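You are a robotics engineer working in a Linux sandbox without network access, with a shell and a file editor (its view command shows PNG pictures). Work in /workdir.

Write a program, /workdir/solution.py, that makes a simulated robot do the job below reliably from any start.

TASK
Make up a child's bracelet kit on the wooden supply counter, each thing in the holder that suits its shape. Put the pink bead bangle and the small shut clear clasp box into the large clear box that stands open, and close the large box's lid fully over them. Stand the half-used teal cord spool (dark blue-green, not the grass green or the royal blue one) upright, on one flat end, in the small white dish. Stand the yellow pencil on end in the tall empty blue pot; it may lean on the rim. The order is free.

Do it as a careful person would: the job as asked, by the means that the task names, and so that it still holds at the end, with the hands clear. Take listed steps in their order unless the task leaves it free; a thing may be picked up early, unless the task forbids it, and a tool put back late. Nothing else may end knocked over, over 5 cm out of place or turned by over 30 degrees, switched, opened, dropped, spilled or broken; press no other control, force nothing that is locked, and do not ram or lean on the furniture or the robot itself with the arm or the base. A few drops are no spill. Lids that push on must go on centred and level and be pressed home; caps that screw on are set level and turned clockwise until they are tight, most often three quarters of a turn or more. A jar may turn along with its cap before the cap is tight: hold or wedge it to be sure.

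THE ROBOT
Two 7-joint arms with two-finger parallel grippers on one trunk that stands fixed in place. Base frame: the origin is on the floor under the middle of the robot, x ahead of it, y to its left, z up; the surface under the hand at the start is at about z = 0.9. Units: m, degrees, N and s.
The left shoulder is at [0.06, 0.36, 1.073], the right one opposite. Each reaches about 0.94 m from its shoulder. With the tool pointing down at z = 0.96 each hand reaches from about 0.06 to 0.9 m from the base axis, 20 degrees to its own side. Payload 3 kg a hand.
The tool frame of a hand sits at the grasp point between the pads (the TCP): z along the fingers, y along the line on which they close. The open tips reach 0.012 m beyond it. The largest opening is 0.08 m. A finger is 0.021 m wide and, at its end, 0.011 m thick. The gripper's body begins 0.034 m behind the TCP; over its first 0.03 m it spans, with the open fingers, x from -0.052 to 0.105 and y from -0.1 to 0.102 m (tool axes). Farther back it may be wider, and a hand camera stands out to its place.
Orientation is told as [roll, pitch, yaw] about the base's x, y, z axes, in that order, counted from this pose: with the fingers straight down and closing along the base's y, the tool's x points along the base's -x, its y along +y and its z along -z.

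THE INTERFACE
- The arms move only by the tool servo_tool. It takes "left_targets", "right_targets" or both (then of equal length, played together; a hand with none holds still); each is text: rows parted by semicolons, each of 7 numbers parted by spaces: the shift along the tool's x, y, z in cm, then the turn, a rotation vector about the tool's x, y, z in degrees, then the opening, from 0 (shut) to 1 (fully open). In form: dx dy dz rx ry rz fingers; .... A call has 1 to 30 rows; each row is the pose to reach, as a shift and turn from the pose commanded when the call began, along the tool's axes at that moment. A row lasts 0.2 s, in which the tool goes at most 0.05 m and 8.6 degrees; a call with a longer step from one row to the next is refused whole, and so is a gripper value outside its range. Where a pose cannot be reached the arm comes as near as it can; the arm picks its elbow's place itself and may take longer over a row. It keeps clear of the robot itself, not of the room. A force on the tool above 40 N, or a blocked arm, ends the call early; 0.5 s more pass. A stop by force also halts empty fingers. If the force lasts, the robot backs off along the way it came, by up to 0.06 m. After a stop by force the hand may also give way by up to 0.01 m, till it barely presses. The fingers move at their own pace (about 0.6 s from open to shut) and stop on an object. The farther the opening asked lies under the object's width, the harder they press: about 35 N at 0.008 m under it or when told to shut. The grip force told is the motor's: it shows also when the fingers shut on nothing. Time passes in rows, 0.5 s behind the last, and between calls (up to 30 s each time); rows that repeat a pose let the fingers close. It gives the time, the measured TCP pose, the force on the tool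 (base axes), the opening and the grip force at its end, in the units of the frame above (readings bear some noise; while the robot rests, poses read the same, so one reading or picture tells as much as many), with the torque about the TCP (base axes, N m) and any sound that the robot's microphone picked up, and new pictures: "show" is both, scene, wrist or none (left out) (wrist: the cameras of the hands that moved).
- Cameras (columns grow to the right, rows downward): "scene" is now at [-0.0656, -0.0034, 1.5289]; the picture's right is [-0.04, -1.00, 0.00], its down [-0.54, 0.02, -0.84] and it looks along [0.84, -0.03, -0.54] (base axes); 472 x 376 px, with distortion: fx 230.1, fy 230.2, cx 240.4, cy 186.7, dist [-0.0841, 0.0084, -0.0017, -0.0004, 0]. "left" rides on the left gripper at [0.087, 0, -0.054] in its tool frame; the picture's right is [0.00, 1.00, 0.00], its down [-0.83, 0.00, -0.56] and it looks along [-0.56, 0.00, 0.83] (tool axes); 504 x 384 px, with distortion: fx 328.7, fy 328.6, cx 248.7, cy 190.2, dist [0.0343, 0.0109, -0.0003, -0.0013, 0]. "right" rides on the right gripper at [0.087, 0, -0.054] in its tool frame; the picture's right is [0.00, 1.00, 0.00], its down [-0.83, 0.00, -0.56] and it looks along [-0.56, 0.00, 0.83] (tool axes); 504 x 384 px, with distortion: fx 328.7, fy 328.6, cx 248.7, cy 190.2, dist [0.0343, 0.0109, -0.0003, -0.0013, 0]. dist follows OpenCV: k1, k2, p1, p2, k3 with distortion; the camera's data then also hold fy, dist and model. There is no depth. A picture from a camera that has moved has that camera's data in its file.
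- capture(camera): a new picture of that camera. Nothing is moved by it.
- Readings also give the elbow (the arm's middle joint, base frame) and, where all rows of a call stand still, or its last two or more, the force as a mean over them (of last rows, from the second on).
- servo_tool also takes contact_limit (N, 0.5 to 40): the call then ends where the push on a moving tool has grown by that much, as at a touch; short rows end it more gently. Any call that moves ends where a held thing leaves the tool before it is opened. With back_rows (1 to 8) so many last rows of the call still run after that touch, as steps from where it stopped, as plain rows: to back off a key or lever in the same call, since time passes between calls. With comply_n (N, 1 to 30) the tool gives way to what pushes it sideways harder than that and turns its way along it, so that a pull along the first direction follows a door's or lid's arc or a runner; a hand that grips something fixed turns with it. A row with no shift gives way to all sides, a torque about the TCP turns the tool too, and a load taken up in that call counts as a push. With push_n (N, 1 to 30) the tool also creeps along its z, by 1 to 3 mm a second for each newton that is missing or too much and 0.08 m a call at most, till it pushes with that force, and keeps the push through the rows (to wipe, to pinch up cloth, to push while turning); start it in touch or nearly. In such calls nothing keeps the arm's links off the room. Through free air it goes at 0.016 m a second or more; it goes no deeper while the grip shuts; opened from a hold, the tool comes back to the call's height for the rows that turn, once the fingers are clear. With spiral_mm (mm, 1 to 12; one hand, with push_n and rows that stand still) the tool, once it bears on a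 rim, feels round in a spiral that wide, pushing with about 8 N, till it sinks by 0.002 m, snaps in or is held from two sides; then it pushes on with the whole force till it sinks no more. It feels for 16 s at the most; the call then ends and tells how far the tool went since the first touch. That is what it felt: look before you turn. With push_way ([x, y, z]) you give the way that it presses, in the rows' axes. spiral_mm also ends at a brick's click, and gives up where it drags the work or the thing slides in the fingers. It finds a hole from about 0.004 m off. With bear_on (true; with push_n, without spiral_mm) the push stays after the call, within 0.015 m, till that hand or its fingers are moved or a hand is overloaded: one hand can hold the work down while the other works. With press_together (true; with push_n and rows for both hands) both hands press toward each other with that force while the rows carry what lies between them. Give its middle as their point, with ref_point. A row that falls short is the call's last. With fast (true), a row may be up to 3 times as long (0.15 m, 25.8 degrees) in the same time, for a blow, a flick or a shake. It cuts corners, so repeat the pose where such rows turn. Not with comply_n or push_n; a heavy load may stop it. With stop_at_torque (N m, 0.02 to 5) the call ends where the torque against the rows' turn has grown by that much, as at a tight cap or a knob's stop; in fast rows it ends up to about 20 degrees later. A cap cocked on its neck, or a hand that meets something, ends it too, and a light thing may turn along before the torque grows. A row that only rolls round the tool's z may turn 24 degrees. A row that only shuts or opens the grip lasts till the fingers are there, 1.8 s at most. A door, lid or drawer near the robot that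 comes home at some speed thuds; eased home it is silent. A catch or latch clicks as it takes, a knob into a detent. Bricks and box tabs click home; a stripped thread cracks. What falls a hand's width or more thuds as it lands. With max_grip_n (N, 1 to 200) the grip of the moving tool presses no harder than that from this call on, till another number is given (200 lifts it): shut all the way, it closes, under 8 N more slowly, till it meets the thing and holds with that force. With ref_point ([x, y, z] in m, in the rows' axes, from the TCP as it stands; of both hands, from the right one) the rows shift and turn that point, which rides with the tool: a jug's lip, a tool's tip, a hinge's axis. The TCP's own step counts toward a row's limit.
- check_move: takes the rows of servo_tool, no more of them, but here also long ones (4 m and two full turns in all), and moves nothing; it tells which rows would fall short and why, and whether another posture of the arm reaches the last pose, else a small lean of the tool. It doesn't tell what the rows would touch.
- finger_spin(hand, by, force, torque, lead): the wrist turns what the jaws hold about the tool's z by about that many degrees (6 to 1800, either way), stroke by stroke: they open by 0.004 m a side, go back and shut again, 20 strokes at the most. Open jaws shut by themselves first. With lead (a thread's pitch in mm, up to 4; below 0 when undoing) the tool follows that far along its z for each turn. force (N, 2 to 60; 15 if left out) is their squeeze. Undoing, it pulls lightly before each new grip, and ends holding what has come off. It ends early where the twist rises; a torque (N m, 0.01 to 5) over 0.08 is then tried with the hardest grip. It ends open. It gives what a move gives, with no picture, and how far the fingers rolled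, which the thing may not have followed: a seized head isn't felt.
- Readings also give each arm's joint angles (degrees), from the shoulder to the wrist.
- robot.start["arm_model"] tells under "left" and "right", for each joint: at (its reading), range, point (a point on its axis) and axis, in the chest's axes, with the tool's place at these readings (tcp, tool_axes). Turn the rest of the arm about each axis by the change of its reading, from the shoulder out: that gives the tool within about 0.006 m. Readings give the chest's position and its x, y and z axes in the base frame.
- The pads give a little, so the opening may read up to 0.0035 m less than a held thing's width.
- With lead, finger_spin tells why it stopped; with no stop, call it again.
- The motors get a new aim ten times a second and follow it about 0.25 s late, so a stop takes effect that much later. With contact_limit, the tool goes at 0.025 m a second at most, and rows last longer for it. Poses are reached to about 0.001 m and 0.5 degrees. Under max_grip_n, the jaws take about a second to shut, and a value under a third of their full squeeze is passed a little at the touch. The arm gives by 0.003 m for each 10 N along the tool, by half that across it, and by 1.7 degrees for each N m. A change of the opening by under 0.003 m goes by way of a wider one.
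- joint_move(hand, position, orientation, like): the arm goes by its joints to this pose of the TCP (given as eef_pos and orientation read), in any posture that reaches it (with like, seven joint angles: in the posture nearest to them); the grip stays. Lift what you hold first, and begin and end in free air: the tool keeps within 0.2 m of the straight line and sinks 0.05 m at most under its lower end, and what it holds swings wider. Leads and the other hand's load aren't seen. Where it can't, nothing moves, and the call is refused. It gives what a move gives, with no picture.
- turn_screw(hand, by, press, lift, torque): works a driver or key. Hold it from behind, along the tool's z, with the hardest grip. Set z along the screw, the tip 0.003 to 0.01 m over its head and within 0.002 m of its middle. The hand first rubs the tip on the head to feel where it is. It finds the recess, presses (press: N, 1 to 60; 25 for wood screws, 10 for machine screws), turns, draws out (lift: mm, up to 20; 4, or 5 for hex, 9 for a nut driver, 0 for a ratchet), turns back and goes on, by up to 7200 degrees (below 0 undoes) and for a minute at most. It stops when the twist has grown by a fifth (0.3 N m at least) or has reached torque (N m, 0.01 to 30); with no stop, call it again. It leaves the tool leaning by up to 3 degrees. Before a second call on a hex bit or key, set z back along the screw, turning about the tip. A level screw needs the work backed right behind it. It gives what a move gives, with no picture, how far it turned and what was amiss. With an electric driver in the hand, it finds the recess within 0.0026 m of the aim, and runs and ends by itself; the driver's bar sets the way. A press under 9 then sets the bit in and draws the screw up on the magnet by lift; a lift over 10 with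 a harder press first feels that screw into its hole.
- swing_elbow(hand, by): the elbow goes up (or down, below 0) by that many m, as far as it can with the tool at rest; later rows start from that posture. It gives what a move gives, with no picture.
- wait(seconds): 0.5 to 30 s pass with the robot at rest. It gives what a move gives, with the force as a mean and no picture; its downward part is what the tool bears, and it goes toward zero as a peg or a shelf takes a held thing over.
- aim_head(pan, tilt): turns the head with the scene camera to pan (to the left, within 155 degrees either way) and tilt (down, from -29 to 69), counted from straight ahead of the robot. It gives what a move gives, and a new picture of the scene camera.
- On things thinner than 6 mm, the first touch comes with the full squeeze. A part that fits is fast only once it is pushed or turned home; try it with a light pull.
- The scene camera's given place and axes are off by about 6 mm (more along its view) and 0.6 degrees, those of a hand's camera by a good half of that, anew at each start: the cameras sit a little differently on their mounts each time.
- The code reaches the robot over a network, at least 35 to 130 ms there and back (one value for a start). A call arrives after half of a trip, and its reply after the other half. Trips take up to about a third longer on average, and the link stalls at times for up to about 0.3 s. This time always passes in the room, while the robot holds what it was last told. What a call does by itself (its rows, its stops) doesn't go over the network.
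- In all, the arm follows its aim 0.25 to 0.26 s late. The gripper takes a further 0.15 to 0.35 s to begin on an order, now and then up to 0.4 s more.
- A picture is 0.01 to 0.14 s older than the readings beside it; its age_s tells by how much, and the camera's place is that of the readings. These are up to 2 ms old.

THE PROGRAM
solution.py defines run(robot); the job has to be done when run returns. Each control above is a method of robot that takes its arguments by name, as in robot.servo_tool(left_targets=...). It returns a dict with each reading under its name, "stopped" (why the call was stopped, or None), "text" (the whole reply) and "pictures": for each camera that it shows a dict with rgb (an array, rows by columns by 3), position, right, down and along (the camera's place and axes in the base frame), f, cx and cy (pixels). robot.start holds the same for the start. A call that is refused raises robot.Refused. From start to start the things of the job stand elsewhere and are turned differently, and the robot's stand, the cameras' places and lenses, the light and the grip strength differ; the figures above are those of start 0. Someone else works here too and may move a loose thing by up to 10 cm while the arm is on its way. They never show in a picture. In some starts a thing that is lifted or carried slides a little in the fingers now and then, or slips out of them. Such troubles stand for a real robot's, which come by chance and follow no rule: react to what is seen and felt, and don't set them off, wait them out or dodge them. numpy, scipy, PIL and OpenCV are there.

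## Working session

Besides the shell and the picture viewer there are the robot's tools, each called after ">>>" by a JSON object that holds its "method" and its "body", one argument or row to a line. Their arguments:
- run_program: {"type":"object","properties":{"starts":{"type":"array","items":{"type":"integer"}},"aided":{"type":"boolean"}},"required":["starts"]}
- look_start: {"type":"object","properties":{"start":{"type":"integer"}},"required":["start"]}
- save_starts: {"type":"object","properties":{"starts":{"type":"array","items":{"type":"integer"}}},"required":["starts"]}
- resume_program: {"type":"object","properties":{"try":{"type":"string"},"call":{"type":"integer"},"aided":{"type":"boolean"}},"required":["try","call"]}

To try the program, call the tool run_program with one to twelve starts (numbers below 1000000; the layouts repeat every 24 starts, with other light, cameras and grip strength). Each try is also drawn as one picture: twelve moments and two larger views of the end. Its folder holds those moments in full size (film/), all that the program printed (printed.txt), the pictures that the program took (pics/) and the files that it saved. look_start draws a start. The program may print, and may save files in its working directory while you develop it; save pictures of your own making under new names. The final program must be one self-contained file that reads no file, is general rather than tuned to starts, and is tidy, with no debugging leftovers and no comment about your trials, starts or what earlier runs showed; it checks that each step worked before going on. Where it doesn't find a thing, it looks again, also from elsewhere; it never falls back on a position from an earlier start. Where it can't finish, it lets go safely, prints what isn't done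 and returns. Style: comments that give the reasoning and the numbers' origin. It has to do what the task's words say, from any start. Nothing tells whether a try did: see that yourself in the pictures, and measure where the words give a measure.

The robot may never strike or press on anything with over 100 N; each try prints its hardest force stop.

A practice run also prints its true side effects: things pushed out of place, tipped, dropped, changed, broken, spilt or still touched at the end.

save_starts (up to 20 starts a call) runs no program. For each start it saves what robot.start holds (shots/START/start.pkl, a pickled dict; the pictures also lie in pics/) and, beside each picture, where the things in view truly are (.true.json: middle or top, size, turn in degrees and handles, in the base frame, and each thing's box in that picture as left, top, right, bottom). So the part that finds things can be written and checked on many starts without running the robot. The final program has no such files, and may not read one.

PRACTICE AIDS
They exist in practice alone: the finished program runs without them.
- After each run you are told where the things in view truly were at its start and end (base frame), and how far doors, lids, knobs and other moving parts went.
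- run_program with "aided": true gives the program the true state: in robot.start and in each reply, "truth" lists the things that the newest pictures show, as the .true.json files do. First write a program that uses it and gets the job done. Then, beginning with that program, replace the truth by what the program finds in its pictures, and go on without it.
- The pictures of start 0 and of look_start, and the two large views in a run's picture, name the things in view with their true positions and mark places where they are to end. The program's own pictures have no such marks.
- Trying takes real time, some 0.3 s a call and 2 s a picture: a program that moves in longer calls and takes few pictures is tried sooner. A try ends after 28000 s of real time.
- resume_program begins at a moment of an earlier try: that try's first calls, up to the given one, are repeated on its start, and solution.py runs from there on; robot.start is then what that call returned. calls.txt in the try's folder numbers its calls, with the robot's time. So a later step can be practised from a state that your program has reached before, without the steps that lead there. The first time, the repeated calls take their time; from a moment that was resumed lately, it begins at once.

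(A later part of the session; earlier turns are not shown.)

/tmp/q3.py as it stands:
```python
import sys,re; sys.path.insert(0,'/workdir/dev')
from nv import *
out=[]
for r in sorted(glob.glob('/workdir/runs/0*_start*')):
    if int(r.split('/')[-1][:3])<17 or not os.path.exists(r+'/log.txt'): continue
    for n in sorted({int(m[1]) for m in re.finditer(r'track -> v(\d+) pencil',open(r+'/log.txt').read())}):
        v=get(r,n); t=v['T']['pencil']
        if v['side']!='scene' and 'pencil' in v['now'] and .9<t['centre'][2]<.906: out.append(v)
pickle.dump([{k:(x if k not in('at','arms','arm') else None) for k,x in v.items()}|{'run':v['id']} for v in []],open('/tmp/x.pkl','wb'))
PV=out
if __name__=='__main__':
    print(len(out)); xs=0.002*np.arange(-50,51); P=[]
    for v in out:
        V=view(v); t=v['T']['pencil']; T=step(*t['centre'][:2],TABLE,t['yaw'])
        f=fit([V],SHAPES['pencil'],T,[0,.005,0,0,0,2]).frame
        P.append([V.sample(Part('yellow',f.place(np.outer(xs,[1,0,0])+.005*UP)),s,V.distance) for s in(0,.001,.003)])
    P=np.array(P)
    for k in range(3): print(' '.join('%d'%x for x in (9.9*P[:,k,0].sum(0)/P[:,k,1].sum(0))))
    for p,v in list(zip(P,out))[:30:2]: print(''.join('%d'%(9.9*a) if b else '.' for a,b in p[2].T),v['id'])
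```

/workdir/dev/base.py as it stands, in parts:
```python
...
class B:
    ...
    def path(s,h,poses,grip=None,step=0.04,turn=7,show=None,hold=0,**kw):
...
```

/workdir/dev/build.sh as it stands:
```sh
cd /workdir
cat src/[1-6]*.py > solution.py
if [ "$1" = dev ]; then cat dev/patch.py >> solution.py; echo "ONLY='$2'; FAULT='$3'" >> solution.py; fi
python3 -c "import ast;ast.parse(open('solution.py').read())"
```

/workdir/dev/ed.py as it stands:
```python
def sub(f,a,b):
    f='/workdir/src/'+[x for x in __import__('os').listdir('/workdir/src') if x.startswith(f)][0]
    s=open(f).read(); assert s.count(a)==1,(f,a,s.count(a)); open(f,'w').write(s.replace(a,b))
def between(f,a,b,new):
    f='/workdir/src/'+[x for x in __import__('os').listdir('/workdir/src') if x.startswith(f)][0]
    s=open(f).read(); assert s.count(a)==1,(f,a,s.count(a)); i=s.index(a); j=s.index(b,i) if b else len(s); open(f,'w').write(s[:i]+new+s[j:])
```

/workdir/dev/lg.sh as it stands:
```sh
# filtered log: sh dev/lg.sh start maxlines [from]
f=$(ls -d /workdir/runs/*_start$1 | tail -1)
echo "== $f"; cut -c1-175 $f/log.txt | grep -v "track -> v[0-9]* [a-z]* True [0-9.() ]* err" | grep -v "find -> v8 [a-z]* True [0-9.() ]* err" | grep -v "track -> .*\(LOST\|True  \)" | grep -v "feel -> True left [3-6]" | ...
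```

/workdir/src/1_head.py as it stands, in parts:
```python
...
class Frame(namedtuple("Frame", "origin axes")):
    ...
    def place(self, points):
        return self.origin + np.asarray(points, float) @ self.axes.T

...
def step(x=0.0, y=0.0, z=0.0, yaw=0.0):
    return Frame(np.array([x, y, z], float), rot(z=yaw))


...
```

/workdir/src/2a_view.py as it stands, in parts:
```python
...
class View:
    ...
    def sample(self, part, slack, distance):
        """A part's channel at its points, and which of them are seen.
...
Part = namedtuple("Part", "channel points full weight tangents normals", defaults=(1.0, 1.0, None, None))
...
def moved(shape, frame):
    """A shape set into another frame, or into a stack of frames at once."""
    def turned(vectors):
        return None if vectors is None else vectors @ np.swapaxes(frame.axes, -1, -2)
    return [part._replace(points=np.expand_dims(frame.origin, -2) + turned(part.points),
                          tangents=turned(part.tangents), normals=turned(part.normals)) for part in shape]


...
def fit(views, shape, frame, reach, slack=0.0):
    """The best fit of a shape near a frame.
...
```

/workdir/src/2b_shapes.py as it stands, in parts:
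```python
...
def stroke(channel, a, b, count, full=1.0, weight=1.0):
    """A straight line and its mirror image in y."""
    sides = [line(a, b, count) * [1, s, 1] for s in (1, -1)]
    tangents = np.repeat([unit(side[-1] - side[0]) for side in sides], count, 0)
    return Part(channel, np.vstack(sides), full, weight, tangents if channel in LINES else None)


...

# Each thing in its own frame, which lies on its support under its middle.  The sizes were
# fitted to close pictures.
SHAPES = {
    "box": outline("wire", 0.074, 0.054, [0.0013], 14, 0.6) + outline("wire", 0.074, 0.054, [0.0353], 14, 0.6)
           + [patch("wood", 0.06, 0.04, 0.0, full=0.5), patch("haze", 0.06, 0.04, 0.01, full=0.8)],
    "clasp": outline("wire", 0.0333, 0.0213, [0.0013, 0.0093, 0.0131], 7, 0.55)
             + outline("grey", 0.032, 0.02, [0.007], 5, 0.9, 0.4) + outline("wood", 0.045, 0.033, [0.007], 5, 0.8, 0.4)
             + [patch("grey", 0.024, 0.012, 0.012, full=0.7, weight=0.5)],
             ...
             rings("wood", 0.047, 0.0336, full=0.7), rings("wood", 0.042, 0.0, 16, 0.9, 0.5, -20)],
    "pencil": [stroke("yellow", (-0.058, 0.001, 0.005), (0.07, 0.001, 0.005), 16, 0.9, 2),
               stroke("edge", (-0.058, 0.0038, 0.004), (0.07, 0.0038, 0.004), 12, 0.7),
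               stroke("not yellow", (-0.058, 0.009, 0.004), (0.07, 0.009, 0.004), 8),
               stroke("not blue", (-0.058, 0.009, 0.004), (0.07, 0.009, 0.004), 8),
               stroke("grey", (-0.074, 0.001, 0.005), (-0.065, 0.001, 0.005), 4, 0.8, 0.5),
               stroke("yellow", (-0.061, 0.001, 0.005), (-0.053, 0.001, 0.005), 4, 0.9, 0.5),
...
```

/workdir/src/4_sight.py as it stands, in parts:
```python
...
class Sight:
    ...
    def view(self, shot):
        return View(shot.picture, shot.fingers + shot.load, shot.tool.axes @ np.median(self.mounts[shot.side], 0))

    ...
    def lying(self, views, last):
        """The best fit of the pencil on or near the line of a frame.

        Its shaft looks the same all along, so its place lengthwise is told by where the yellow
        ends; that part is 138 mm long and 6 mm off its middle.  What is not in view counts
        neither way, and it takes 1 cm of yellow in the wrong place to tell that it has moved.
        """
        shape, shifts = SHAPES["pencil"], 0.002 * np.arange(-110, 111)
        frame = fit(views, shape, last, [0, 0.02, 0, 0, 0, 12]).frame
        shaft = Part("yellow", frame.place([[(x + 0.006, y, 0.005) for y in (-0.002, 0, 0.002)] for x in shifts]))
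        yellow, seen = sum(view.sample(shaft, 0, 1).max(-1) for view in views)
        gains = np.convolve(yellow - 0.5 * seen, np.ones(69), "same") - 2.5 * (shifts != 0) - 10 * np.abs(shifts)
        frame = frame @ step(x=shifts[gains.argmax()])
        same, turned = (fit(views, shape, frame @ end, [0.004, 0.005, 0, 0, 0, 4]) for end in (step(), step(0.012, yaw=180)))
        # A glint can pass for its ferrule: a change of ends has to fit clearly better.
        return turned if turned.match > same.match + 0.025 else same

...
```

```bash
cd /workdir; python3 - <<'E'
import sys; sys.path.insert(0,'dev')
from ed import *
sub('2b','''    "pencil": [stroke("yellow", (-0.058, 0.001, 0.005), (0.07, 0.001, 0.005), 16, 0.9, 2),
               stroke("edge", (-0.058, 0.0038, 0.004), (0.07, 0.0038, 0.004), 12, 0.7),
               stroke("not yellow", (-0.058, 0.009, 0.004), (0.07, 0.009, 0.004), 8),
               stroke("not blue", (-0.058, 0.009, 0.004), (0.07, 0.009, 0.004), 8),
''','''    "pencil": [*BARREL,
''')
sub('2b','''# Each thing in its own frame, which lies''','''# The pencil as it lies, without its ends.
BARREL = [stroke("yellow", (-0.058, 0.001, 0.005), (0.07, 0.001, 0.005), 16, 0.9, 2),
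          stroke("edge", (-0.058, 0.0038, 0.004), (0.07, 0.0038, 0.004), 12, 0.7),
          stroke("not yellow", (-0.058, 0.009, 0.004), (0.07, 0.009, 0.004), 8),
          stroke("not blue", (-0.058, 0.009, 0.004), (0.07, 0.009, 0.004), 8)]

# Each thing in its own frame, which lies''')
sub('4','frame = fit(views, shape, last, [0, 0.02, 0, 0, 0, 12]).frame','frame = fit(views, BARREL, last, [0, 0.02, 0, 0, 0, 12]).frame')
E
time OMP_NUM_THREADS=1 python3 /tmp/q2.py
```

```text
all 112
112 along [1.711 4.587 6.563 7.456] lat [0.567 1.543 1.826] flipped 0.0 match [0.997 1.004 1.055]
 before [ 1.489  4.318 16.054 17.608]
0
all 336
322 along [ 1.816  5.32  58.484 72.371] lat [ 0.604  1.608 10.293] flipped 0.015527950310559006 match [0.956 0.999 1.054]
12
  d 0.095 err 0.031 -0.001 177  0.97(0.81) 107:37 z 0.943
  d -0.089 err -0.059 -0.010 10  1.00(0.77) 98:25 z 0.988
  d 0.072 err 0.053 -0.008 172  0.98(0.78) 103:26 z 0.988
  d 0.067 err 0.058 -0.010 170  0.99(0.77) 112:26 z 0.943
  d -0.096 err -0.050 -0.001 3  0.96(0.80) 115:26 z 0.944
  d -0.086 err -0.062 0.005 -6  1.06(0.77) 117:45 z 0.989
  d 0.094 err 0.072 0.002 -176  0.96(0.76) 131:30 z 0.943
  d -0.091 err -0.049 -0.002 4  1.01(0.79) 104:26 z 0.944
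  d -0.081 err -0.040 -0.004 4  0.98(0.80) 137:12 z 0.988
  d -0.087 err -0.060 -0.008 8  1.00(0.77) 137:13 z 0.943
  d -0.061 err -0.039 0.003 -4  1.05(0.81) 152:9 z 0.989
  d 0.086 err 0.038 0.003 -176  0.98(0.80) 169:36 z 0.989
real	1m4.211s
user	1m0.829s
sys	0m3.231s
```

```bash
cd /workdir; python3 - <<'E'
import sys; sys.path.insert(0,'dev')
from ed import *
between('4','    def lying(self, views, last):','    def standing','''    def lying(self, views, frame):
        """The best fit of the pencil on or near the line of a frame.

        Its barrel looks the same all along, so its place lengthwise is told by where the yellow
        ends; that part is 138 mm long and 6 mm off its middle.  What is not in view counts
        neither way, and it takes 1 cm of yellow in the wrong place to tell that it has moved.
        """
        shifts = 0.002 * np.arange(-110, 111)
        points = [[(x + 0.006, y, 0.005) for y in (-0.002, 0, 0.002)] for x in shifts]
        # A barrel that overlaps only in part gives a skew line, so both are found by turns.
        for _ in range(4):
            frame = fit(views, BARREL, frame, [0, 0.02, 0, 0, 0, 12]).frame
            yellow, seen = sum(view.sample(Part("yellow", frame.place(points)), 0, 1).max(-1) for view in views)
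            gains = np.convolve(yellow - 0.5 * seen, np.ones(69), "same") - 2.5 * (shifts != 0) - 10 * np.abs(shifts)
            frame = frame @ step(x=shifts[gains.argmax()])
            if not shifts[gains.argmax()]:
                break
        same, turned = (fit(views, SHAPES["pencil"], frame @ end, [0.004, 0.005, 0, 0, 0, 4])
                        for end in (step(), step(x=0.012, yaw=180)))
        # A glint can pass for its ferrule: a change of ends has to fit clearly better.
        return turned if turned.match > same.match + 0.025 else same

''')
E
time OMP_NUM_THREADS=1 python3 /tmp/q2.py
```

```text
all 112
112 along [1.711 4.587 6.563 7.456] lat [0.567 1.54  1.826] flipped 0.0 match [0.997 1.004 1.055]
 before [ 1.489  4.318 16.054 17.608]
0
all 336
322 along [ 1.732  4.577  6.593 59.865] lat [0.574 1.553 2.492] flipped 0.0 match [0.997 1.003 1.055]
1
  d -0.086 err -0.060 0.002 -4  1.05(0.77) 117:45 z 0.989
real	1m13.577s
user	1m10.232s
sys	0m3.148s
```

```bash
cd /workdir; sh dev/build.sh dev pencil; tail -1 solution.py
```

```text
ONLY='pencil'; FAULT=''
```

>>> {"method": "run_program", "body": {
  "starts": [1209,96,100,131],
  "aided": true
}}

```text
start 1209: the program ran to its end; ended at 113 s after 49 calls; force stops 0; side effects: none; picture: runs/042_start1209/film.png
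truly, at the start (base frame, m): bead bangle middle [0.558, -0.269, 0.904], turned 37.0 degrees; card box middle [0.738, -0.321, 0.918], turned 92.0 degrees; clasp box middle [0.893, -0.575, 0.904], turned -81.0 degrees; card box lid middle [0.67, -0.324, 0.991], turned to 100.1 degrees (shut 0.0, open 170.0); half-used cord spool middle [0.717, -0.002, 0.923], turned 66.0 degrees; sorting dish middle [0.927, -0.184, 0.916], turned 178.0 degrees; pencil middle [0.569, 0.13, 0.904], turned 89.0 degrees; spare tool pot middle [0.685, 0.203, 0.955], turned -72.0 degrees; microfibre cloth middle [0.657, -0.582, 0.903]; spray bottle trigger middle [0.914, -0.304, 1.125], turned to -0.0 degrees (shut 0.0, open 20.0)
truly, at the end (base frame, m): bead bangle middle [0.558, -0.269, 0.904], turned 37.0 degrees; card box middle [0.738, -0.321, 0.918], turned 92.0 degrees; clasp box middle [0.893, -0.575, 0.904], turned -81.0 degrees; card box lid middle [0.67, -0.324, 0.991], turned to 100.1 degrees (shut 0.0, open 170.0); half-used cord spool middle [0.717, -0.002, 0.923], turned 66.0 degrees; sorting dish middle [0.927, -0.184, 0.916], turned 178.0 degrees; pencil middle [0.639, 0.202, 0.987], turned 0.0 degrees; spare tool pot middle [0.685, 0.203, 0.955], turned -72.0 degrees
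truly, parts that move: card box lid turns from 0 (shut) to 170 (open) degrees: 100.1 at the start, 100.1 to 100.1 on the way, 100.1 at the end; spray bottle trigger turns from 0 (shut) to 20 (open) degrees: -0 at the start, -0 to -0 on the way, -0 at the end; top supply unit drawer slides from 0 (shut) to 475 (open) mm: 0 at the start, 0 to 0 on the way, 0 at the end; second supply unit drawer slides from 0 (shut) to 475 (open) mm: 0 at the start, 0 to 0 on the way, 0 at the end
The kit is made up.

start 96: the program ran to its end; ended at 111 s after 48 calls; force stops 0; side effects: none; picture: runs/042_start96/film.png
truly, at the start (base frame, m): bead bangle middle [0.449, -0.299, 0.904], turned 1.0 degrees; card box middle [0.612, -0.178, 0.918], turned -170.0 degrees; clasp box middle [0.49, -0.419, 0.904], turned -37.0 degrees; card box lid middle [0.623, -0.245, 0.991], turned to 100.1 degrees (shut 0.0, open 170.0); half-used cord spool middle [0.613, 0.183, 0.923], turned 7.0 degrees; sorting dish middle [0.768, -0.035, 0.916], turned -143.0 degrees; pencil middle [0.507, 0.142, 0.904], turned 77.0 degrees; spare tool pot middle [0.61, 0.291, 0.955], turned -81.0 degrees; bead jar lid middle [0.8, 0.21, 0.994], turned -90.0 degrees; bead jar middle [0.8, 0.21, 0.949], turned -90.0 degrees; spray bottle trigger middle [0.814, -0.304, 1.125], turned to -0.0 degrees (shut 0.0, open 20.0); clasp box lid middle [0.49, -0.419, 0.912], turned to -0.0 degrees (shut 0.0, open 170.0); lobster clasp middle [0.516, -0.424, 0.903], turned -50.0 degrees; lobster clasp middle [0.509, -0.433, 0.903], turned 135.0 degrees; lobster clasp middle [0.503, -0.443, 0.903], turned -28.0 degrees; bead tub middle [0.825, 0.325, 0.92], turned -90.0 degrees
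truly, at the end (base frame, m): bead bangle middle [0.449, -0.299, 0.904], turned 1.0 degrees; card box middle [0.612, -0.178, 0.918], turned -170.0 degrees; clasp box middle [0.49, -0.419, 0.904], turned -37.0 degrees; card box lid middle [0.623, -0.245, 0.991], turned to 100.1 degrees (shut 0.0, open 170.0); half-used cord spool middle [0.613, 0.183, 0.923], turned 7.0 degrees; sorting dish middle [0.768, -0.035, 0.916], turned -143.0 degrees; pencil middle [0.564, 0.292, 0.987], turned 2.0 degrees; spare tool pot middle [0.61, 0.291, 0.955], turned -81.0 degrees; clasp box lid middle [0.49, -0.419, 0.912], turned to -0.0 degrees (shut 0.0, open 170.0); microfibre cloth middle [0.557, -0.582, 0.903]
truly, parts that move: card box lid turns from 0 (shut) to 170 (open) degrees: 100.1 at the start, 100.1 to 100.1 on the way, 100.1 at the end; spray bottle trigger turns from 0 (shut) to 20 (open) degrees: -0 at the start, -0 to -0 on the way, -0 at the end; clasp box lid turns from 0 (shut) to 170 (open) degrees: -0 at the start, -0 to -0 on the way, -0 at the end; top supply unit drawer slides from 0 (shut) to 475 (open) mm: 0 at the start, 0 to 0 on the way, 0 at the end; second supply unit drawer slides from 0 (shut) to 475 (open) mm: 0 at the start, 0 to 0 on the way, 0 at the end
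The kit is made up.

start 100: the program ran to its end; ended at 123 s after 53 calls; force stops 0; side effects: none; picture: runs/042_start100/film.png
truly, at the start (base frame, m): bead bangle middle [0.458, -0.31, 0.904], turned -70.0 degrees; card box middle [0.678, -0.002, 0.918], turned 162.0 degrees; clasp box middle [0.666, -0.162, 0.904], turned -53.0 degrees; card box lid middle [0.656, -0.067, 0.991], turned to 100.1 degrees (shut 0.0, open 170.0); half-used cord spool middle [0.658, 0.325, 0.923], turned 98.0 degrees; sorting dish middle [0.686, 0.205, 0.916], turned -173.0 degrees; pencil middle [0.509, 0.04, 0.904], turned -102.0 degrees; spare tool pot middle [0.5, 0.333, 0.955], turned 19.0 degrees; spray bottle trigger middle [0.814, -0.304, 1.125], turned to -0.0 degrees (shut 0.0, open 20.0); clasp box lid middle [0.665, -0.162, 0.912], turned to -0.0 degrees (shut 0.0, open 170.0); lobster clasp middle [0.671, -0.189, 0.903], turned -43.0 degrees; lobster clasp middle [0.68, -0.181, 0.903], turned 119.0 degrees; lobster clasp middle [0.691, -0.174, 0.903], turned -68.0 degrees; bead jar lid middle [0.8, 0.21, 0.994], turned -90.0 degrees; spray bottle middle [0.82, -0.34, 1.035], turned -80.0 degrees
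truly, at the end (base frame, m): bead bangle middle [0.458, -0.31, 0.904], turned -70.0 degrees; card box middle [0.678, -0.002, 0.918], turned 162.0 degrees; clasp box middle [0.666, -0.162, 0.904], turned -53.0 degrees; card box lid middle [0.656, -0.067, 0.991], turned to 100.1 degrees (shut 0.0, open 170.0); half-used cord spool middle [0.658, 0.325, 0.923], turned 98.0 degrees; sorting dish middle [0.686, 0.205, 0.916], turned -173.0 degrees; pencil middle [0.467, 0.299, 0.987], turned 41.0 degrees; spare tool pot middle [0.5, 0.333, 0.955], turned 19.0 degrees; microfibre cloth middle [0.557, -0.582, 0.903]
truly, parts that move: card box lid turns from 0 (shut) to 170 (open) degrees: 100.1 at the start, 100.1 to 100.1 on the way, 100.1 at the end; spray bottle trigger turns from 0 (shut) to 20 (open) degrees: -0 at the start, -0 to -0 on the way, -0 at the end; clasp box lid turns from 0 (shut) to 170 (open) degrees: -0 at the start, -0 to -0 on the way, -0 at the end; top supply unit drawer slides from 0 (shut) to 475 (open) mm: 0 at the start, 0 to 0 on the way, 0 at the end; second supply unit drawer slides from 0 (shut) to 475 (open) mm: 0 at the start, 0 to 0 on the way, 0 at the end
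The kit is made up.

start 131: the program ran to its end; ended at 127 s after 52 calls; force stops 0; side effects: none; picture: runs/042_start131/film.png
truly, at the start (base frame, m): bead bangle middle [0.677, -0.34, 0.904], turned -106.0 degrees; card box middle [0.799, -0.134, 0.918], turned -89.0 degrees; clasp box middle [0.694, -0.214, 0.904], turned -60.0 degrees; card box lid middle [0.867, -0.133, 0.991], turned to 100.1 degrees (shut 0.0, open 170.0); half-used cord spool middle [0.613, 0.091, 0.923], turned -95.0 degrees; sorting dish middle [0.856, 0.054, 0.916], turned 179.0 degrees; pencil middle [0.541, 0.228, 0.904], turned 83.0 degrees; spare tool pot middle [0.688, 0.236, 0.955], turned -9.0 degrees; bead jar lid middle [0.9, 0.21, 0.994], turned -90.0 degrees; spray bottle trigger middle [0.914, -0.304, 1.125], turned to -0.0 degrees (shut 0.0, open 20.0); clasp box lid middle [0.693, -0.214, 0.912], turned to -0.0 degrees (shut 0.0, open 170.0); lobster clasp middle [0.696, -0.24, 0.903], turned -53.0 degrees; lobster clasp middle [0.716, -0.229, 0.903], turned -75.0 degrees; bead jar middle [0.9, 0.21, 0.949], turned -90.0 degrees
truly, at the end (base frame, m): bead bangle middle [0.677, -0.34, 0.904], turned -106.0 degrees; card box middle [0.799, -0.134, 0.918], turned -89.0 degrees; clasp box middle [0.694, -0.214, 0.904], turned -60.0 degrees; card box lid middle [0.867, -0.133, 0.991], turned to 100.1 degrees (shut 0.0, open 170.0); half-used cord spool middle [0.613, 0.091, 0.923], turned -95.0 degrees; sorting dish middle [0.856, 0.054, 0.916], turned 179.0 degrees; pencil middle [0.673, 0.233, 0.969], turned 21.0 degrees; spare tool pot middle [0.688, 0.236, 0.955], turned -9.0 degrees
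truly, parts that move: card box lid turns from 0 (shut) to 170 (open) degrees: 100.1 at the start, 100.1 to 100.1 on the way, 100.1 at the end; spray bottle trigger turns from 0 (shut) to 20 (open) degrees: -0 at the start, -0 to -0 on the way, -0 at the end; clasp box lid turns from 0 (shut) to 170 (open) degrees: -0 at the start, -0 to -0 on the way, -0 at the end; top supply unit drawer slides from 0 (shut) to 475 (open) mm: 0 at the start, 0 to 0 on the way, 0 at the end; second supply unit drawer slides from 0 (shut) to 475 (open) mm: 0 at the start, 0 to 0 on the way, 0 at the end
The kit is made up.
```

```bash
cd /workdir && sh dev/lg.sh 131 2>&1 | tail -60; ls; wc -l src/*
```

```text
== /workdir/runs/042_start131
 20  27   choose -> pencil right  [ 0.533  0.166  0.915 82.946 11.909 -1.474] cpu 8
 35  88   land [  0.633   0.223   1.047 -91.098  78.336 -16.785] 
 36  94    feel -> False left 0.4 mm 
 37 100    feel -> True left 11.1 mm 
 41 104    ~~ pencil [0.647, 0.234, 0.983] [0.673, 0.233, 0.969] 21.0 100
 41 104   seek pencil
 48 116     find -> v13 pencil False 0.77(0.97) 1.11(0.97) LOST 
 51 120     find -> v14 pencil False 0.93(0.97) 1.09(0.97) LOST 
 51 120     find -> v14 pencil True 0.80(1.00) 1.11(0.97) 1.09(0.97) 1.11(1.00) err 3 0 °-2 tilt 47/100 
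 52 127  END cpu 40
dev
old
pics
runs
shots
solution.py
src
start0
  173 src/1_head.py
  235 src/2a_view.py
  102 src/2b_shapes.py
  226 src/3_arm.py
  278 src/4_sight.py
  423 src/5_plan.py
  388 src/6_job.py
 1825 total
```

```bash
cd /workdir && cat src/1_head.py && cat src/6_job.py
```

```text
"""Make up the bracelet kit: clasp box and bangle into the large box, lid shut, spool
into the dish, pencil into the pot.

Things are found by fitting their known shapes to the pictures.  Each move is chosen from
many candidates by the arm's reach and by its distance from all that stands on the counter.
A thing is looked at again right before it is gripped, a holder and the held thing right
before it is set down, and each result once the hand has let go.

Units: m, degrees, N.  A "pose" of a hand is (x, y, z, yaw, lean about x, lean about y); its
yaw is not wrapped, so that a blend of two poses turns the wrist the way its last joint allows.
"""
import functools
import heapq
import itertools
from collections import namedtuple

import cv2
import numpy as np
from scipy.ndimage import maximum_filter
from scipy.spatial.transform import Rotation

# ------------------------------------------------------------------ sizes and geometry

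TABLE = 0.9                               # the counter's top; grips on flat things feel for it
COUNTER = np.array([[0.38, -0.85], [1.08, 0.48]])   # corners of the area that is searched

# The things, measured from pictures at known distances.
BOX = np.array([0.150, 0.111, 0.036])     # large box; its hinge runs along the +y rim
BOX_INNER = np.array([0.073, 0.0535])     # from its middle to the walls
BOX_FLOOR, LID_T = 0.002, 0.004           # thickness of its floor and of its lid
FALLS = 44                                # the hinge holds the lid up to 45 degrees off upright
CLASP = np.array([0.068, 0.045, 0.015])   # the shut clasp box
RING_R, BEAD = 0.029, 0.008               # bangle: circle through the beads, bead's width
SPOOL_R, SPOOL_H = 0.0245, 0.046
DISH_R, DISH_H, DISH_FLOOR = 0.0415, 0.033, 0.004
PENCIL_L, PENCIL_D = 0.172, 0.008         # its point is at +x
POT_R, POT_FOOT_R, POT_H = 0.059, 0.046, 0.109

# Half sizes of the things that are carried, and where they belong.
HALF = {"clasp": CLASP / 2,
        "bangle": np.array([RING_R + BEAD / 2, RING_R + BEAD / 2, BEAD / 2]),
        "spool": np.array([SPOOL_R, SPOOL_R, SPOOL_H / 2]),
        "pencil": np.array([PENCIL_L, PENCIL_D, PENCIL_D]) / 2}
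ROUND = ("bangle", "spool")
HOLDER = {"clasp": "box", "bangle": "box", "spool": "dish", "pencil": "pot"}

# The hand, from its data sheet.
OPENING, TIP, FINGER_HALF = 0.08, 0.012, 0.0105
CAMERA = np.array([0.087, 0.0, -0.054])
DOWN = np.diag([-1.0, 1.0, -1.0])         # the tool's axes at orientation zero
UP = np.array([0.0, 0.0, 1.0])


def rot(x=0.0, y=0.0, z=0.0):
    """The rotation matrix of a rotation vector in degrees."""
    return cv2.Rodrigues(np.radians([float(x), float(y), float(z)]))[0]


def rotvec(matrix):
    """The rotation vector of a matrix, by way of its quaternion (sound near half turns too)."""
    return Rotation.from_matrix(matrix).as_rotvec(degrees=True)


def unit(v):
    return v / ((v @ v) ** 0.5 + 1e-12)


def wrap(angle, period=360.0):
    return (angle + period / 2) % period - period / 2


class Frame(namedtuple("Frame", "origin axes")):
    """A place with its axes as columns.  A thing's own frame is at the middle of its underside."""

    def place(self, points):
        return self.origin + np.asarray(points, float) @ self.axes.T

    def local(self, points):
        return (points - self.origin) @ self.axes

    def __matmul__(self, inner):
        return Frame(self.place(inner.origin), self.axes @ inner.axes)

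    @property
    def inverse(self):
        return Frame(-self.origin @ self.axes, self.axes.T)

    @property
    def yaw(self):
        return np.degrees(np.arctan2(self.axes[1, 0], self.axes[0, 0]))

    @property
    def tilt(self):
        return np.degrees(np.arccos(min(abs(self.axes[2, 2]), 1)))

    def is_near(self, other, distance, angle):
        return (np.linalg.norm(self.origin - other.origin) < distance
                and np.linalg.norm(rotvec(self.axes.T @ other.axes)) < angle)


def step(x=0.0, y=0.0, z=0.0, yaw=0.0):
    return Frame(np.array([x, y, z], float), rot(z=yaw))


# The spool turned over, and laid down.
OTHER_END = Frame(SPOOL_H * UP, rot(x=180))
ON_ITS_SIDE = Frame(np.array([SPOOL_H / 2, 0, SPOOL_R]), rot(y=-90))


def axes(pose):
    """The tool's axes at a pose, as columns."""
    return rot(pose[4], pose[5]) @ rot(z=pose[3]) @ DOWN


def frame_of(pose):
    return Frame(pose[:3], axes(pose))


def pose_of(tool, near_yaw):
    """The pose of this frame of the tool whose yaw is nearest to near_yaw."""
    z = tool.axes[:, 2]
    lean = unit(np.array([z[1], -z[0]])) * np.degrees(np.arccos(np.clip(-z[2], -1, 1)))
    yaw = Frame(tool.origin, rot(*lean).T @ tool.axes @ DOWN).yaw
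    return np.array([*tool.origin, near_yaw + wrap(yaw - near_yaw), *lean])


def shifted(pose, by):
    return np.concatenate([pose[:3] + by, pose[3:]])


def backed(pose, by):
    """The pose drawn back along the fingers."""
    return shifted(pose, -by * axes(pose)[:, 2])


def apart(a, b):
    """How far two poses are apart; a degree counts as 2 mm, what it moves the hand's corners."""
    return np.linalg.norm((a - b) * [1, 1, 1, 0.002, 0.002, 0.002])


def blend(a, b, stride, turn):
    """Poses from behind a up to b, at most stride and turn apart."""
    d = b - a
    n = int(np.ceil(max(np.linalg.norm(d[:3]) / stride, (abs(d[3]) + np.hypot(*d[4:])) / turn, 1)))
    return [a + d * i / n for i in range(1, n + 1)]


def circle(radius, z, count, centre=(0.0, 0.0), stretch=1.0):
    a = np.linspace(0, 2 * np.pi, count, endpoint=False)
    return np.column_stack([centre[0] + radius * np.cos(a),
                            centre[1] + stretch * radius * np.sin(a), np.full(count, z)])


def line(a, b, count):
    return np.linspace(np.asarray(a, float), np.asarray(b, float), count)


def corners(low, high):
    return np.array(list(itertools.product(*zip(low, high))), float)


@functools.cache
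def hull(name):
    """The outermost points of a carried thing, in its own frame."""
    x, y, z = HALF[name]
    if name in ROUND:
        return np.vstack([circle(x, 0, 16), circle(x, 2 * z, 16)])
    return corners((-x, -y, 0), (x, y, 2 * z))


def hinge(angle):
    """The large lid's frame in its box's: it reaches along -y, with z to its outside."""
    return Frame(np.array([0, BOX[1] / 2, BOX[2]]), rot(x=-angle))


# ------------------------------------------------------------------------------ the job

STEPS = {"clasp": "the clasp box is not in the large box", "bangle": "the bangle is not in the large box",
         "lid": "the large box is not shut", "spool": "the spool does not stand in the dish",
         "pencil": "the pencil does not stand in the pot"}
# From 0.35 m over these places the hands' cameras have the whole counter in view, most of it twice.
SURVEY = {"right": ((0.42, -0.40), (0.55, -0.40), (0.58, -0.14), (0.42, -0.14)),
          "left": ((0.42, 0.30), (0.56, 0.24), (0.46, 0.04))}


class Job:
    """Does the steps, and looks at the outcome of each."""

    def __init__(self, robot):
        self.robot = robot
        self.arms = [Arm(robot, "right"), Arm(robot, "left")]
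        self.sight = Sight(robot, self.arms)
        self.planner = Planner(self.sight, self.arms)
        self.at = self.sight.at
        self.turns = itertools.cycle((0, 20, -20))      # each survey looks from other angles
        self.pressed = False                            # the lid was felt to be home

    # ---- moving about

    def travel(self, arm, pose, opening=None):
        """Goes to a pose by a clear way; tells whether it arrived."""
        way = self.planner.route(arm, pose, opening or 0.0, detours=100)
        return bool(way) and arm.follow(way, opening)

    def withdraw(self, arm):
        """Goes back as it came, out of a tight place, until there is a clear way on."""
        while arm.trail and not self.planner.route(arm, arm.home):
            arm.move([arm.trail.pop()])

    def park(self, arm):
        """Takes the hand back to its own side, clear of the counter."""
        for _ in range(3):
            if apart(arm.aim, arm.home) > 0.03:
                self.withdraw(arm)
                self.travel(arm, arm.home)

    def use(self, arm):
        """Takes the other arm out of this one's way."""
        for other in self.arms:
            if other is not arm:
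                self.park(other)

    def first(self, choices):
        """The first (option, way) that the robot's own check lets pass."""
        for option, way in choices:
            self.use(option.arm)
            if option.arm.reaches(way + option.poses[1:]):
                return option, way
        return None, None

    # ---- looking

    def survey(self):
        """Pictures the whole counter with both hands' cameras, and finds all that is on it."""
        turn, shots = next(self.turns), []
        for arm in self.arms:
            self.use(arm)
            self.withdraw(arm)
            for x, y in SURVEY[arm.side]:
                if self.travel(arm, np.array([x, y, TABLE + 0.35, turn, 0, 0]), OPENING):
                    shots.append(self.sight.shoot(arm))
        for arm in self.arms:
            self.park(arm)
        if shots:
            self.sight.chart(shots)

    def look(self, arm, *names):
        """Renews the places of things from where the hand is; tells whether it saw them all."""
        views = [self.sight.view(self.sight.shoot(arm))]
        return all([self.sight.track(views, name) for name in names])

    def views_of(self, name, arms):
        """Yields ever more views of a thing's last place, each new one from another side."""
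        views = []
        for arm in arms:
            # What has been moved may stand anywhere near: straight up is the safe way out.
            raised = shifted(arm.aim, (TABLE + 0.18 - arm.aim[2]) * UP)
            if raised[2] > arm.aim[2] + 0.02 and self.planner.route(arm, raised) and arm.reaches([raised]):
                self.travel(arm, raised)
        for _ in range(3):
            option, way = self.first(self.planner.lookouts(arms, name, [view.eye for view in views]))
            if option and option.arm.follow(way):
                views.append(self.sight.view(self.sight.shoot(option.arm)))
                yield views

    def seek(self, name, arms):
        """Looks for a thing round its last place; tells whether it was found."""
        return any(self.sight.track(views[-1:], name) or (len(views) > 1 and self.sight.track(views, name))
                   for views in self.views_of(name, arms))

    def locate(self, name):
        """Makes sure of a thing's place, by as wide a search as it takes."""
        for search_again in (False, True, True):
            if search_again and not self.sight.knows(name):
                self.survey()
            if name in self.sight.unsure and name in self.at:
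                self.seek(name, self.arms)
        return self.sight.knows(name)

    # ---- picking up

    def choose(self, name):
        """The best plan to bring a thing to its holder; failing that, to a stop on the way."""
        for aside in (False, True):
            for plan, poses in self.planner.transfers(name, aside):
                self.use(plan.arm)
                if plan.arm.reaches(poses):
                    return plan
        return None

    def pick(self, plan):
        """Grips a thing and lifts it; tells whether it is held."""
        arm, grip, name = plan.arm, plan.grip, plan.grip.hold.name
        planned, cloud, pose = self.at[name], self.planner.cloud([name]), plan.pose
        if not self.travel(arm, plan.start, grip.opening):
            self.sight.unsure.add(name)
            return False
        # Someone may move the thing while the arm is on its way: it is looked at from 8 cm
        # and again with the fingertips just over it.  If it has gone far, the plan is void.
        for distance in (0.03, 0.022):
            if not self.look(arm, name):
                break
            same = [self.at[name] @ turn for _, turn in likenesses(name)]
            seen = max(same, key=lambda frame: np.trace(frame.axes.T @ planned.axes))
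            if not seen.is_near(planned, 0.015, 12):
                break
            pose = pose_of(seen @ planned.inverse @ frame_of(plan.pose), pose[3])
            if arm.clearance(pose, cloud, grip.opening) < 0.002 or not arm.move([backed(pose, distance)], stride=0.02):
                break
        else:
            if self.take(arm, grip, pose):
                return True
            self.sight.unsure.add(name)
        arm.move([shifted(pose, plan.start[:3] - plan.pose[:3])], stride=0.02)
        if not self.sight.knows(name):
            self.look(arm, name)
        return False

    def take(self, arm, grip, pose):
        """Goes down the last bit, shuts the fingers and lifts."""
        hold = grip.hold
        # Flat things need the tips right down on the counter, which is felt for.
        met = arm.feel(pose if hold.name == "spool" else backed(pose, -0.006))
        if not met or arm.aim[2] < pose[2] + 0.003:
            if met:
                arm.move([shifted(arm.aim, 0.001 * UP)], rest=0)
            # The thing's height in the hand follows from where the hand has stopped.
            stopped = frame_of(shifted(pose, (arm.aim[2] - pose[2]) * UP))
            hold = hold._replace(frame=stopped.inverse @ frame_of(pose) @ hold.frame)
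            arm.grip(grip.force)
            # The pads give by up to 3.5 mm.
            if abs(arm.width - hold.width) < 0.0045:
                arm.hold = hold
                arm.move([shifted(arm.aim, 0.035 * UP)], stride=0.012)
                return self.still_holds(arm)
            arm.set_fingers(grip.opening)
        self.planner.failed.append(pose)
        return False

    def still_holds(self, arm):
        """The fingers close in where a thing slips out; it is then sought under the hand."""
        hold = arm.hold
        if arm.width < hold.width - 0.005:
            print(f"The {hold.name} slipped out of the fingers.")
            arm.hold = None
            below = arm.tool @ hold.frame
            self.at[hold.name] = step(*below.origin[:2], TABLE, below.yaw * (hold.name in YAWS))
            self.sight.unsure.add(hold.name)
            arm.set_fingers(min(hold.width + 0.02, OPENING))
        return bool(arm.hold)

    # ---- setting down

    def put(self, arm, aside):
        """Brings the held thing to its holder, or to a stop, and lets go of it there."""
        name, checked = arm.hold.name, False
        for attempt in range(10):
            aside = aside or attempt >= 7 or not self.sight.knows(HOLDER[name])
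            option, way = self.first(self.planner.carries(arm, aside))
            if not option:
                if aside:
                    self.withdraw(arm)
                aside = True
                continue
            # The hand only goes down from where it has just seen the holder and its load.
            ready = checked and apart(arm.aim, option.poses[0]) < 0.025
            arrived = arm.move(way, stride=0.02) if ready else arm.follow(way)
            if not self.still_holds(arm):
                return
            checked = arrived and not ready and self.check(arm, aside)
            if arrived and ready and self.land(arm, *option.poses, aside):
                return
            if not self.still_holds(arm):
                return

    def check(self, arm, aside):
        """Looks at the held thing and its holder; tells whether the hand is still over that."""
        name, holder = arm.hold.name, HOLDER[arm.hold.name]
        if name == "pencil":
            # With the hand tipped over, only the head's camera has the pot in view.
            view = self.sight.head_view()
            self.sight.read_hold(arm, view)
            there = aside or self.sight.watch_pot(view)
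        else:
            shot = self.sight.shoot(arm)
            self.sight.read_hold(arm, self.sight.view(shot._replace(load=[])))
            there = aside or self.sight.track([self.sight.view(shot)], holder)
        if not there:
            self.seek(holder, [arm])
        return there

    def land(self, arm, above, pose, aside):
        """Lowers the held thing till it bears and lets go; tells whether it did."""
        name, holder = arm.hold.name, HOLDER[arm.hold.name]
        way = unit(above[:3] - pose[:3])
        below = shifted(pose, -0.004 * way)
        if name == "pencil" and not aside:
            # Its length under the fingers may be 1 cm less than was seen.
            deeper = shifted(below, -0.012 * UP)
            if arm.clearance(deeper, self.planner.cloud(), arm.width) > 0.003:
                below = deeper
            met = arm.feel(shifted(pose, 0.06 * way))
        else:
            met = not arm.move([shifted(pose, 0.045 * way)], stride=0.02, rest=0)
        if not met:
            arm.feel(below)
        if arm.width < arm.hold.width - 0.005:
            return False
        # A thing that stops well short of its place has met a rim.
        landed = arm.aim[2] < pose[2] + {"spool": 0.008, "pencil": 0.02}.get(name, 0.022)
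        if landed and name == "pencil" and not aside:
            before = self.at[holder]
            landed = self.sight.watch_pot(self.sight.head_view()) and self.at[holder].is_near(before, 0.025, 1)
        if not landed:
            self.planner.failed.append(pose)
            arm.move([above], stride=0.02)
            return False
        arm.move([shifted(arm.aim, 0.001 * UP)], rest=0)
        hold, pose = arm.hold, arm.aim
        arm.set_fingers(min(arm.width + (0.03 if name == "pencil" else 0.008), OPENING))
        arm.hold = None
        left = frame_of(pose) @ hold.frame
        self.sight.unsure.add(name)
        if name == "pencil" and not aside:
            self.at[name] = left
            arm.move([backed(pose, 0.06)], stride=0.015)
        else:
            # A thing that has landed tipped settles flat.
            floor = TABLE + (0 if aside else BOX_FLOOR if holder == "box" else DISH_FLOOR)
            self.at[name] = step(*left.place(HALF[name][2] * UP)[:2], floor, left.yaw * (name in YAWS))
            arm.move([shifted(pose, 0.022 * UP), above], stride=0.012)
            self.look(arm, *[holder] * (not aside), name)
        self.withdraw(arm)
        return True

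    def make_room(self):
        """Slides the clasp box to its end of the large box, so that the bangle lies beside it."""
        if not self.planner.crowds("clasp"):
            return
        option, way = self.first(self.planner.shoves())
        if not option:
            return
        arm, (_, behind, end) = option.arm, option.poses
        if not arm.follow(way):
            return
        arm.set_fingers(0.0)
        before = self.at["clasp"]
        if self.look(arm, "box", "clasp") and self.at["clasp"].is_near(before, 0.004, 5):
            if not arm.feel(behind):
                arm.feel(end, 4.0)
                pushed = unit(end[:3] - behind[:3])
                self.at["clasp"] = step(*pushed * max((arm.aim - behind)[:3] @ pushed - 0.008, 0)) @ before
                arm.move([shifted(arm.aim, -0.008 * pushed)], rest=0)
            arm.move([shifted(arm.aim, 0.06 * UP)], stride=0.02)
            self.look(arm, "box", "clasp")
        self.withdraw(arm)

    def bring(self, name):
        """Takes a thing to its holder, and again as often as it is seen not to be there."""
        for _ in range(10):
            if not (self.locate(HOLDER[name]) and self.locate(name)):
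                return
            if self.sight.is_in(name) and not self.sight.sticks_out(name):
                return
            if HOLDER[name] == "box" and self.sight.lid < FALLS:
                return                    # nothing goes into a shut box
            if HOLDER[name] == "box" and self.planner.lid_is_in_the_way():
                self.swing_lid(WIDE)
            if name == "bangle":
                self.make_room()
            plan = self.choose(name)
            if not plan:
                return
            if self.pick(plan):
                self.put(plan.arm, plan.aside)
            if plan.arm.hold:
                self.let_go(plan.arm)

    def let_go(self, arm):
        """The last resort with a load: straight down till it bears."""
        lowest = (arm.tool @ arm.hold.frame).place(hull(arm.hold.name))[:, 2].min()
        pose, name = arm.aim, arm.hold.name
        arm.feel(shifted(pose, (TABLE - lowest) * UP))
        self.at[name] = step(*(arm.tool @ arm.hold.frame).origin[:2], TABLE)
        self.sight.unsure.add(name)
        arm.set_fingers(min(arm.width + 0.01, OPENING))
        arm.hold = None
        arm.move([pose], stride=0.02)

    # ---- the lid

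    def lid_is_there(self, arm):
        """Whether the hand's camera shows the lid, or else its box, where it was last seen."""
        views, box, lid = [self.sight.view(self.sight.shoot(arm))], self.at["box"], self.sight.lid
        if self.sight.read_lid(views) and abs(self.sight.lid - lid) < 5:
            return True
        # From so close by, the lid's angle may read 10 degrees off.
        return abs(self.sight.lid - lid) < 15 and self.sight.track(views, "box") and self.at["box"].is_near(box, 0.008, 5)

    def swing_lid(self, angle):
        """Pushes the lid to an angle, and a shut one home; tells whether there was a way to try."""
        option, way = self.first(self.planner.swings(angle))
        if not option:
            return False
        arm, (_, beside, *arc) = option.arm, option.poses
        # The lid yields to under 1 N; 5 N mean that something else is in the way.
        ready = arm.follow(way, OPENING * (angle == AJAR)) and self.lid_is_there(arm)
        done = ready and not arm.feel(beside) and arm.move(arc, stride=0.005, rest=0, contact_limit=5.0)
        if done and angle > SHUT:
            self.sight.lid = angle
        elif done:
            met = arm.feel(shifted(arm.aim, -0.04 * UP), 6.0)
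            gap = arm.tool.place(corners(*hand_boxes(0.0)[0]))[:, 2].min() - TABLE - BOX[2] - LID_T
            # Fingers that sink into the box have missed the lid.
            self.sight.lid = angle if met and gap > -0.005 else max(self.sight.lid, 90)
            done = self.pressed = met and abs(gap) < 0.005
        if not done:
            self.planner.failed.append(beside)
        arm.move([backed(arm.aim, 0.04)], stride=0.015)
        for views in self.views_of("box", [arm]):
            if self.sight.read_lid(views[-1:]) or (self.sight.track(views[-1:], "box") and self.sight.read_lid(views[-1:])):
                break
        return True

    def shut_lid(self):
        """Shuts the large box, once both things are in it, till it is felt and seen to be shut."""
        for _ in range(5):
            if self.is_done("lid") or not (self.is_done("clasp") and self.is_done("bangle") and self.locate("box")):
                return
            # A lid that stands at the edge of the arm's reach is first drawn nearer.
            if not (self.swing_lid(min(self.sight.lid, SHUT)) or (self.sight.lid > AJAR + 10 and self.swing_lid(AJAR))):
                return

    # ---- all of it

    def is_done(self, step_name):
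        if step_name == "lid":
            return self.pressed and self.sight.lid < 8
        return self.sight.is_in(step_name)

    def work(self):
        # Tilted 40 degrees, the head has the counter in the middle of its view.
        self.robot.aim_head(pan=0, tilt=40)
        self.survey()
        # What could not be done may be possible once the other things are out of the way.
        for name in list(STEPS) * 2:
            try:
                self.shut_lid() if name == "lid" else self.bring(name)
            except self.robot.Refused as refusal:
                print(f"A move was refused: {refusal}")
                for arm in self.arms:
                    if arm.hold:
                        self.let_go(arm)
        for arm in self.arms:
            self.park(arm)
        missing = [text for name, text in STEPS.items() if not self.is_done(name)]
        print("Not done: " + "; ".join(missing) + "." if missing else "The kit is made up.")


def run(robot):
    Job(robot).work()
```

```bash
cd /workdir && ls runs/042_start131 runs/042_start131/film 2>/dev/null | head -50; cat runs/042_start131/log.txt | head -80; cat runs/042_start131/calls.txt | tail -30 | cut -c1-250
```

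```text
runs/042_start131:
calls.txt
film
film.png
log.txt
pics
printed.txt
solution.py
v01.pkl
v02.pkl
v03.pkl
v04.pkl
v05.pkl
v06.pkl
v07.pkl
v08.pkl
v09.pkl
v10.pkl
v11.pkl
v12.pkl
v13.pkl
v14.pkl

runs/042_start131/film:
00_0s.png
01_6s.png
02_17s.png
03_24s.png
04_59s.png
05_71s.png
06_82s.png
07_94s.png
08_100s.png
09_106s.png
10_120s.png
11_127s.png
  1   1  survey 
 19  27    find -> v8 box True 0.93(1.02) err 1 -2 °-0 tilt 0/0 
 19  27    find -> v8 dish True 1.06(1.01) err -3 -3 °0 tilt 0/0 
 19  27    find -> v8 pot True 1.08(1.00) err 1 -2 °0 tilt 0/0 
 19  27    find -> v8 clasp True 0.98(1.01) err 2 -2 °-1 tilt 0/0 
 19  27    find -> v8 bangle True 1.05(1.01) err 1 -1 °0 tilt 0/0 
 19  27    find -> v8 spool True 1.13(1.00) err 1 -3 °0 tilt 0/0 
 19  27    find -> v8 pencil True 0.17(0.97) 0.17(0.97) 1.08(1.01) err -1 -3 °-0 tilt 0/0 
 19  27   chart -> lid 98 head [18.668 -2.689  0.   ] 1.08(0.95) jar [0.892 0.206] bottle [ 0.929 -0.335] lamp [ 0.99  -0.708] cpu 24
 20  27   choose -> pencil right  [ 0.533  0.166  0.915 82.946 11.909 -1.474] cpu 8
 22  63   track -> v9 pencil True 1.07(0.97) err 1 1 °-0 tilt 0/0 
 24  65   track -> v10 pencil True 1.06(0.97) err 1 4 °-1 tilt 0/0 
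 26  71    feel -> True left 5.0 mm 
 29  77   take -> True w 0.0067 
 33  86   read_hold -> v11  slide [0. 0. 0.] turn [0. 0. 0.] err 0 -0 °-1 tilt 88/92 
 33  86   track -> v11 pot True 1.08(0.94) err 1 -2 °0 tilt 0/0 
 35  88   land [  0.633   0.223   1.047 -91.098  78.336 -16.785] 
 36  94    feel -> False left 0.4 mm 
 37 100    feel -> True left 11.1 mm 
 41 104    ~~ pencil [0.647, 0.234, 0.983] [0.673, 0.233, 0.969] 21.0 100
 41 104   land -> True 
 41 104   seek pencil
 48 116     find -> v13 pencil False 0.77(0.97) 1.11(0.97) LOST 
 48 116    track -> v13 pencil False  LOST 
 51 120     find -> v14 pencil False 0.93(0.97) 1.09(0.97) LOST 
 51 120    track -> v14 pencil False  LOST 
 51 120     find -> v14 pencil True 0.80(1.00) 1.11(0.97) 1.09(0.97) 1.11(1.00) err 3 0 °-2 tilt 47/100 
 51 120    track -> v14 pencil True  err 3 0 °-2 tilt 47/100 
 52 127  END cpu 40
23 65.2 s servo_tool
24 65.3 s capture
25 66.6 s servo_tool
26 70.9 s servo_tool
27 71.7 s servo_tool
28 75.3 s servo_tool
29 76.7 s servo_tool
30 77.6 s check_move
31 81.8 s servo_tool
32 86.1 s servo_tool
33 86.2 s capture
34 86.7 s check_move
35 87.7 s servo_tool
36 94.1 s servo_tool
37 100.0 s servo_tool
38 100.1 s capture
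39 101.1 s servo_tool
40 102.9 s servo_tool
41 104.5 s servo_tool
42 104.7 s check_move
43 105.8 s servo_tool
44 109.8 s servo_tool
45 112.8 s servo_tool
46 112.9 s check_move
47 116.5 s servo_tool
48 116.6 s capture
49 117.5 s check_move
50 120.2 s servo_tool
51 120.3 s capture
52 127.2 s servo_tool
```

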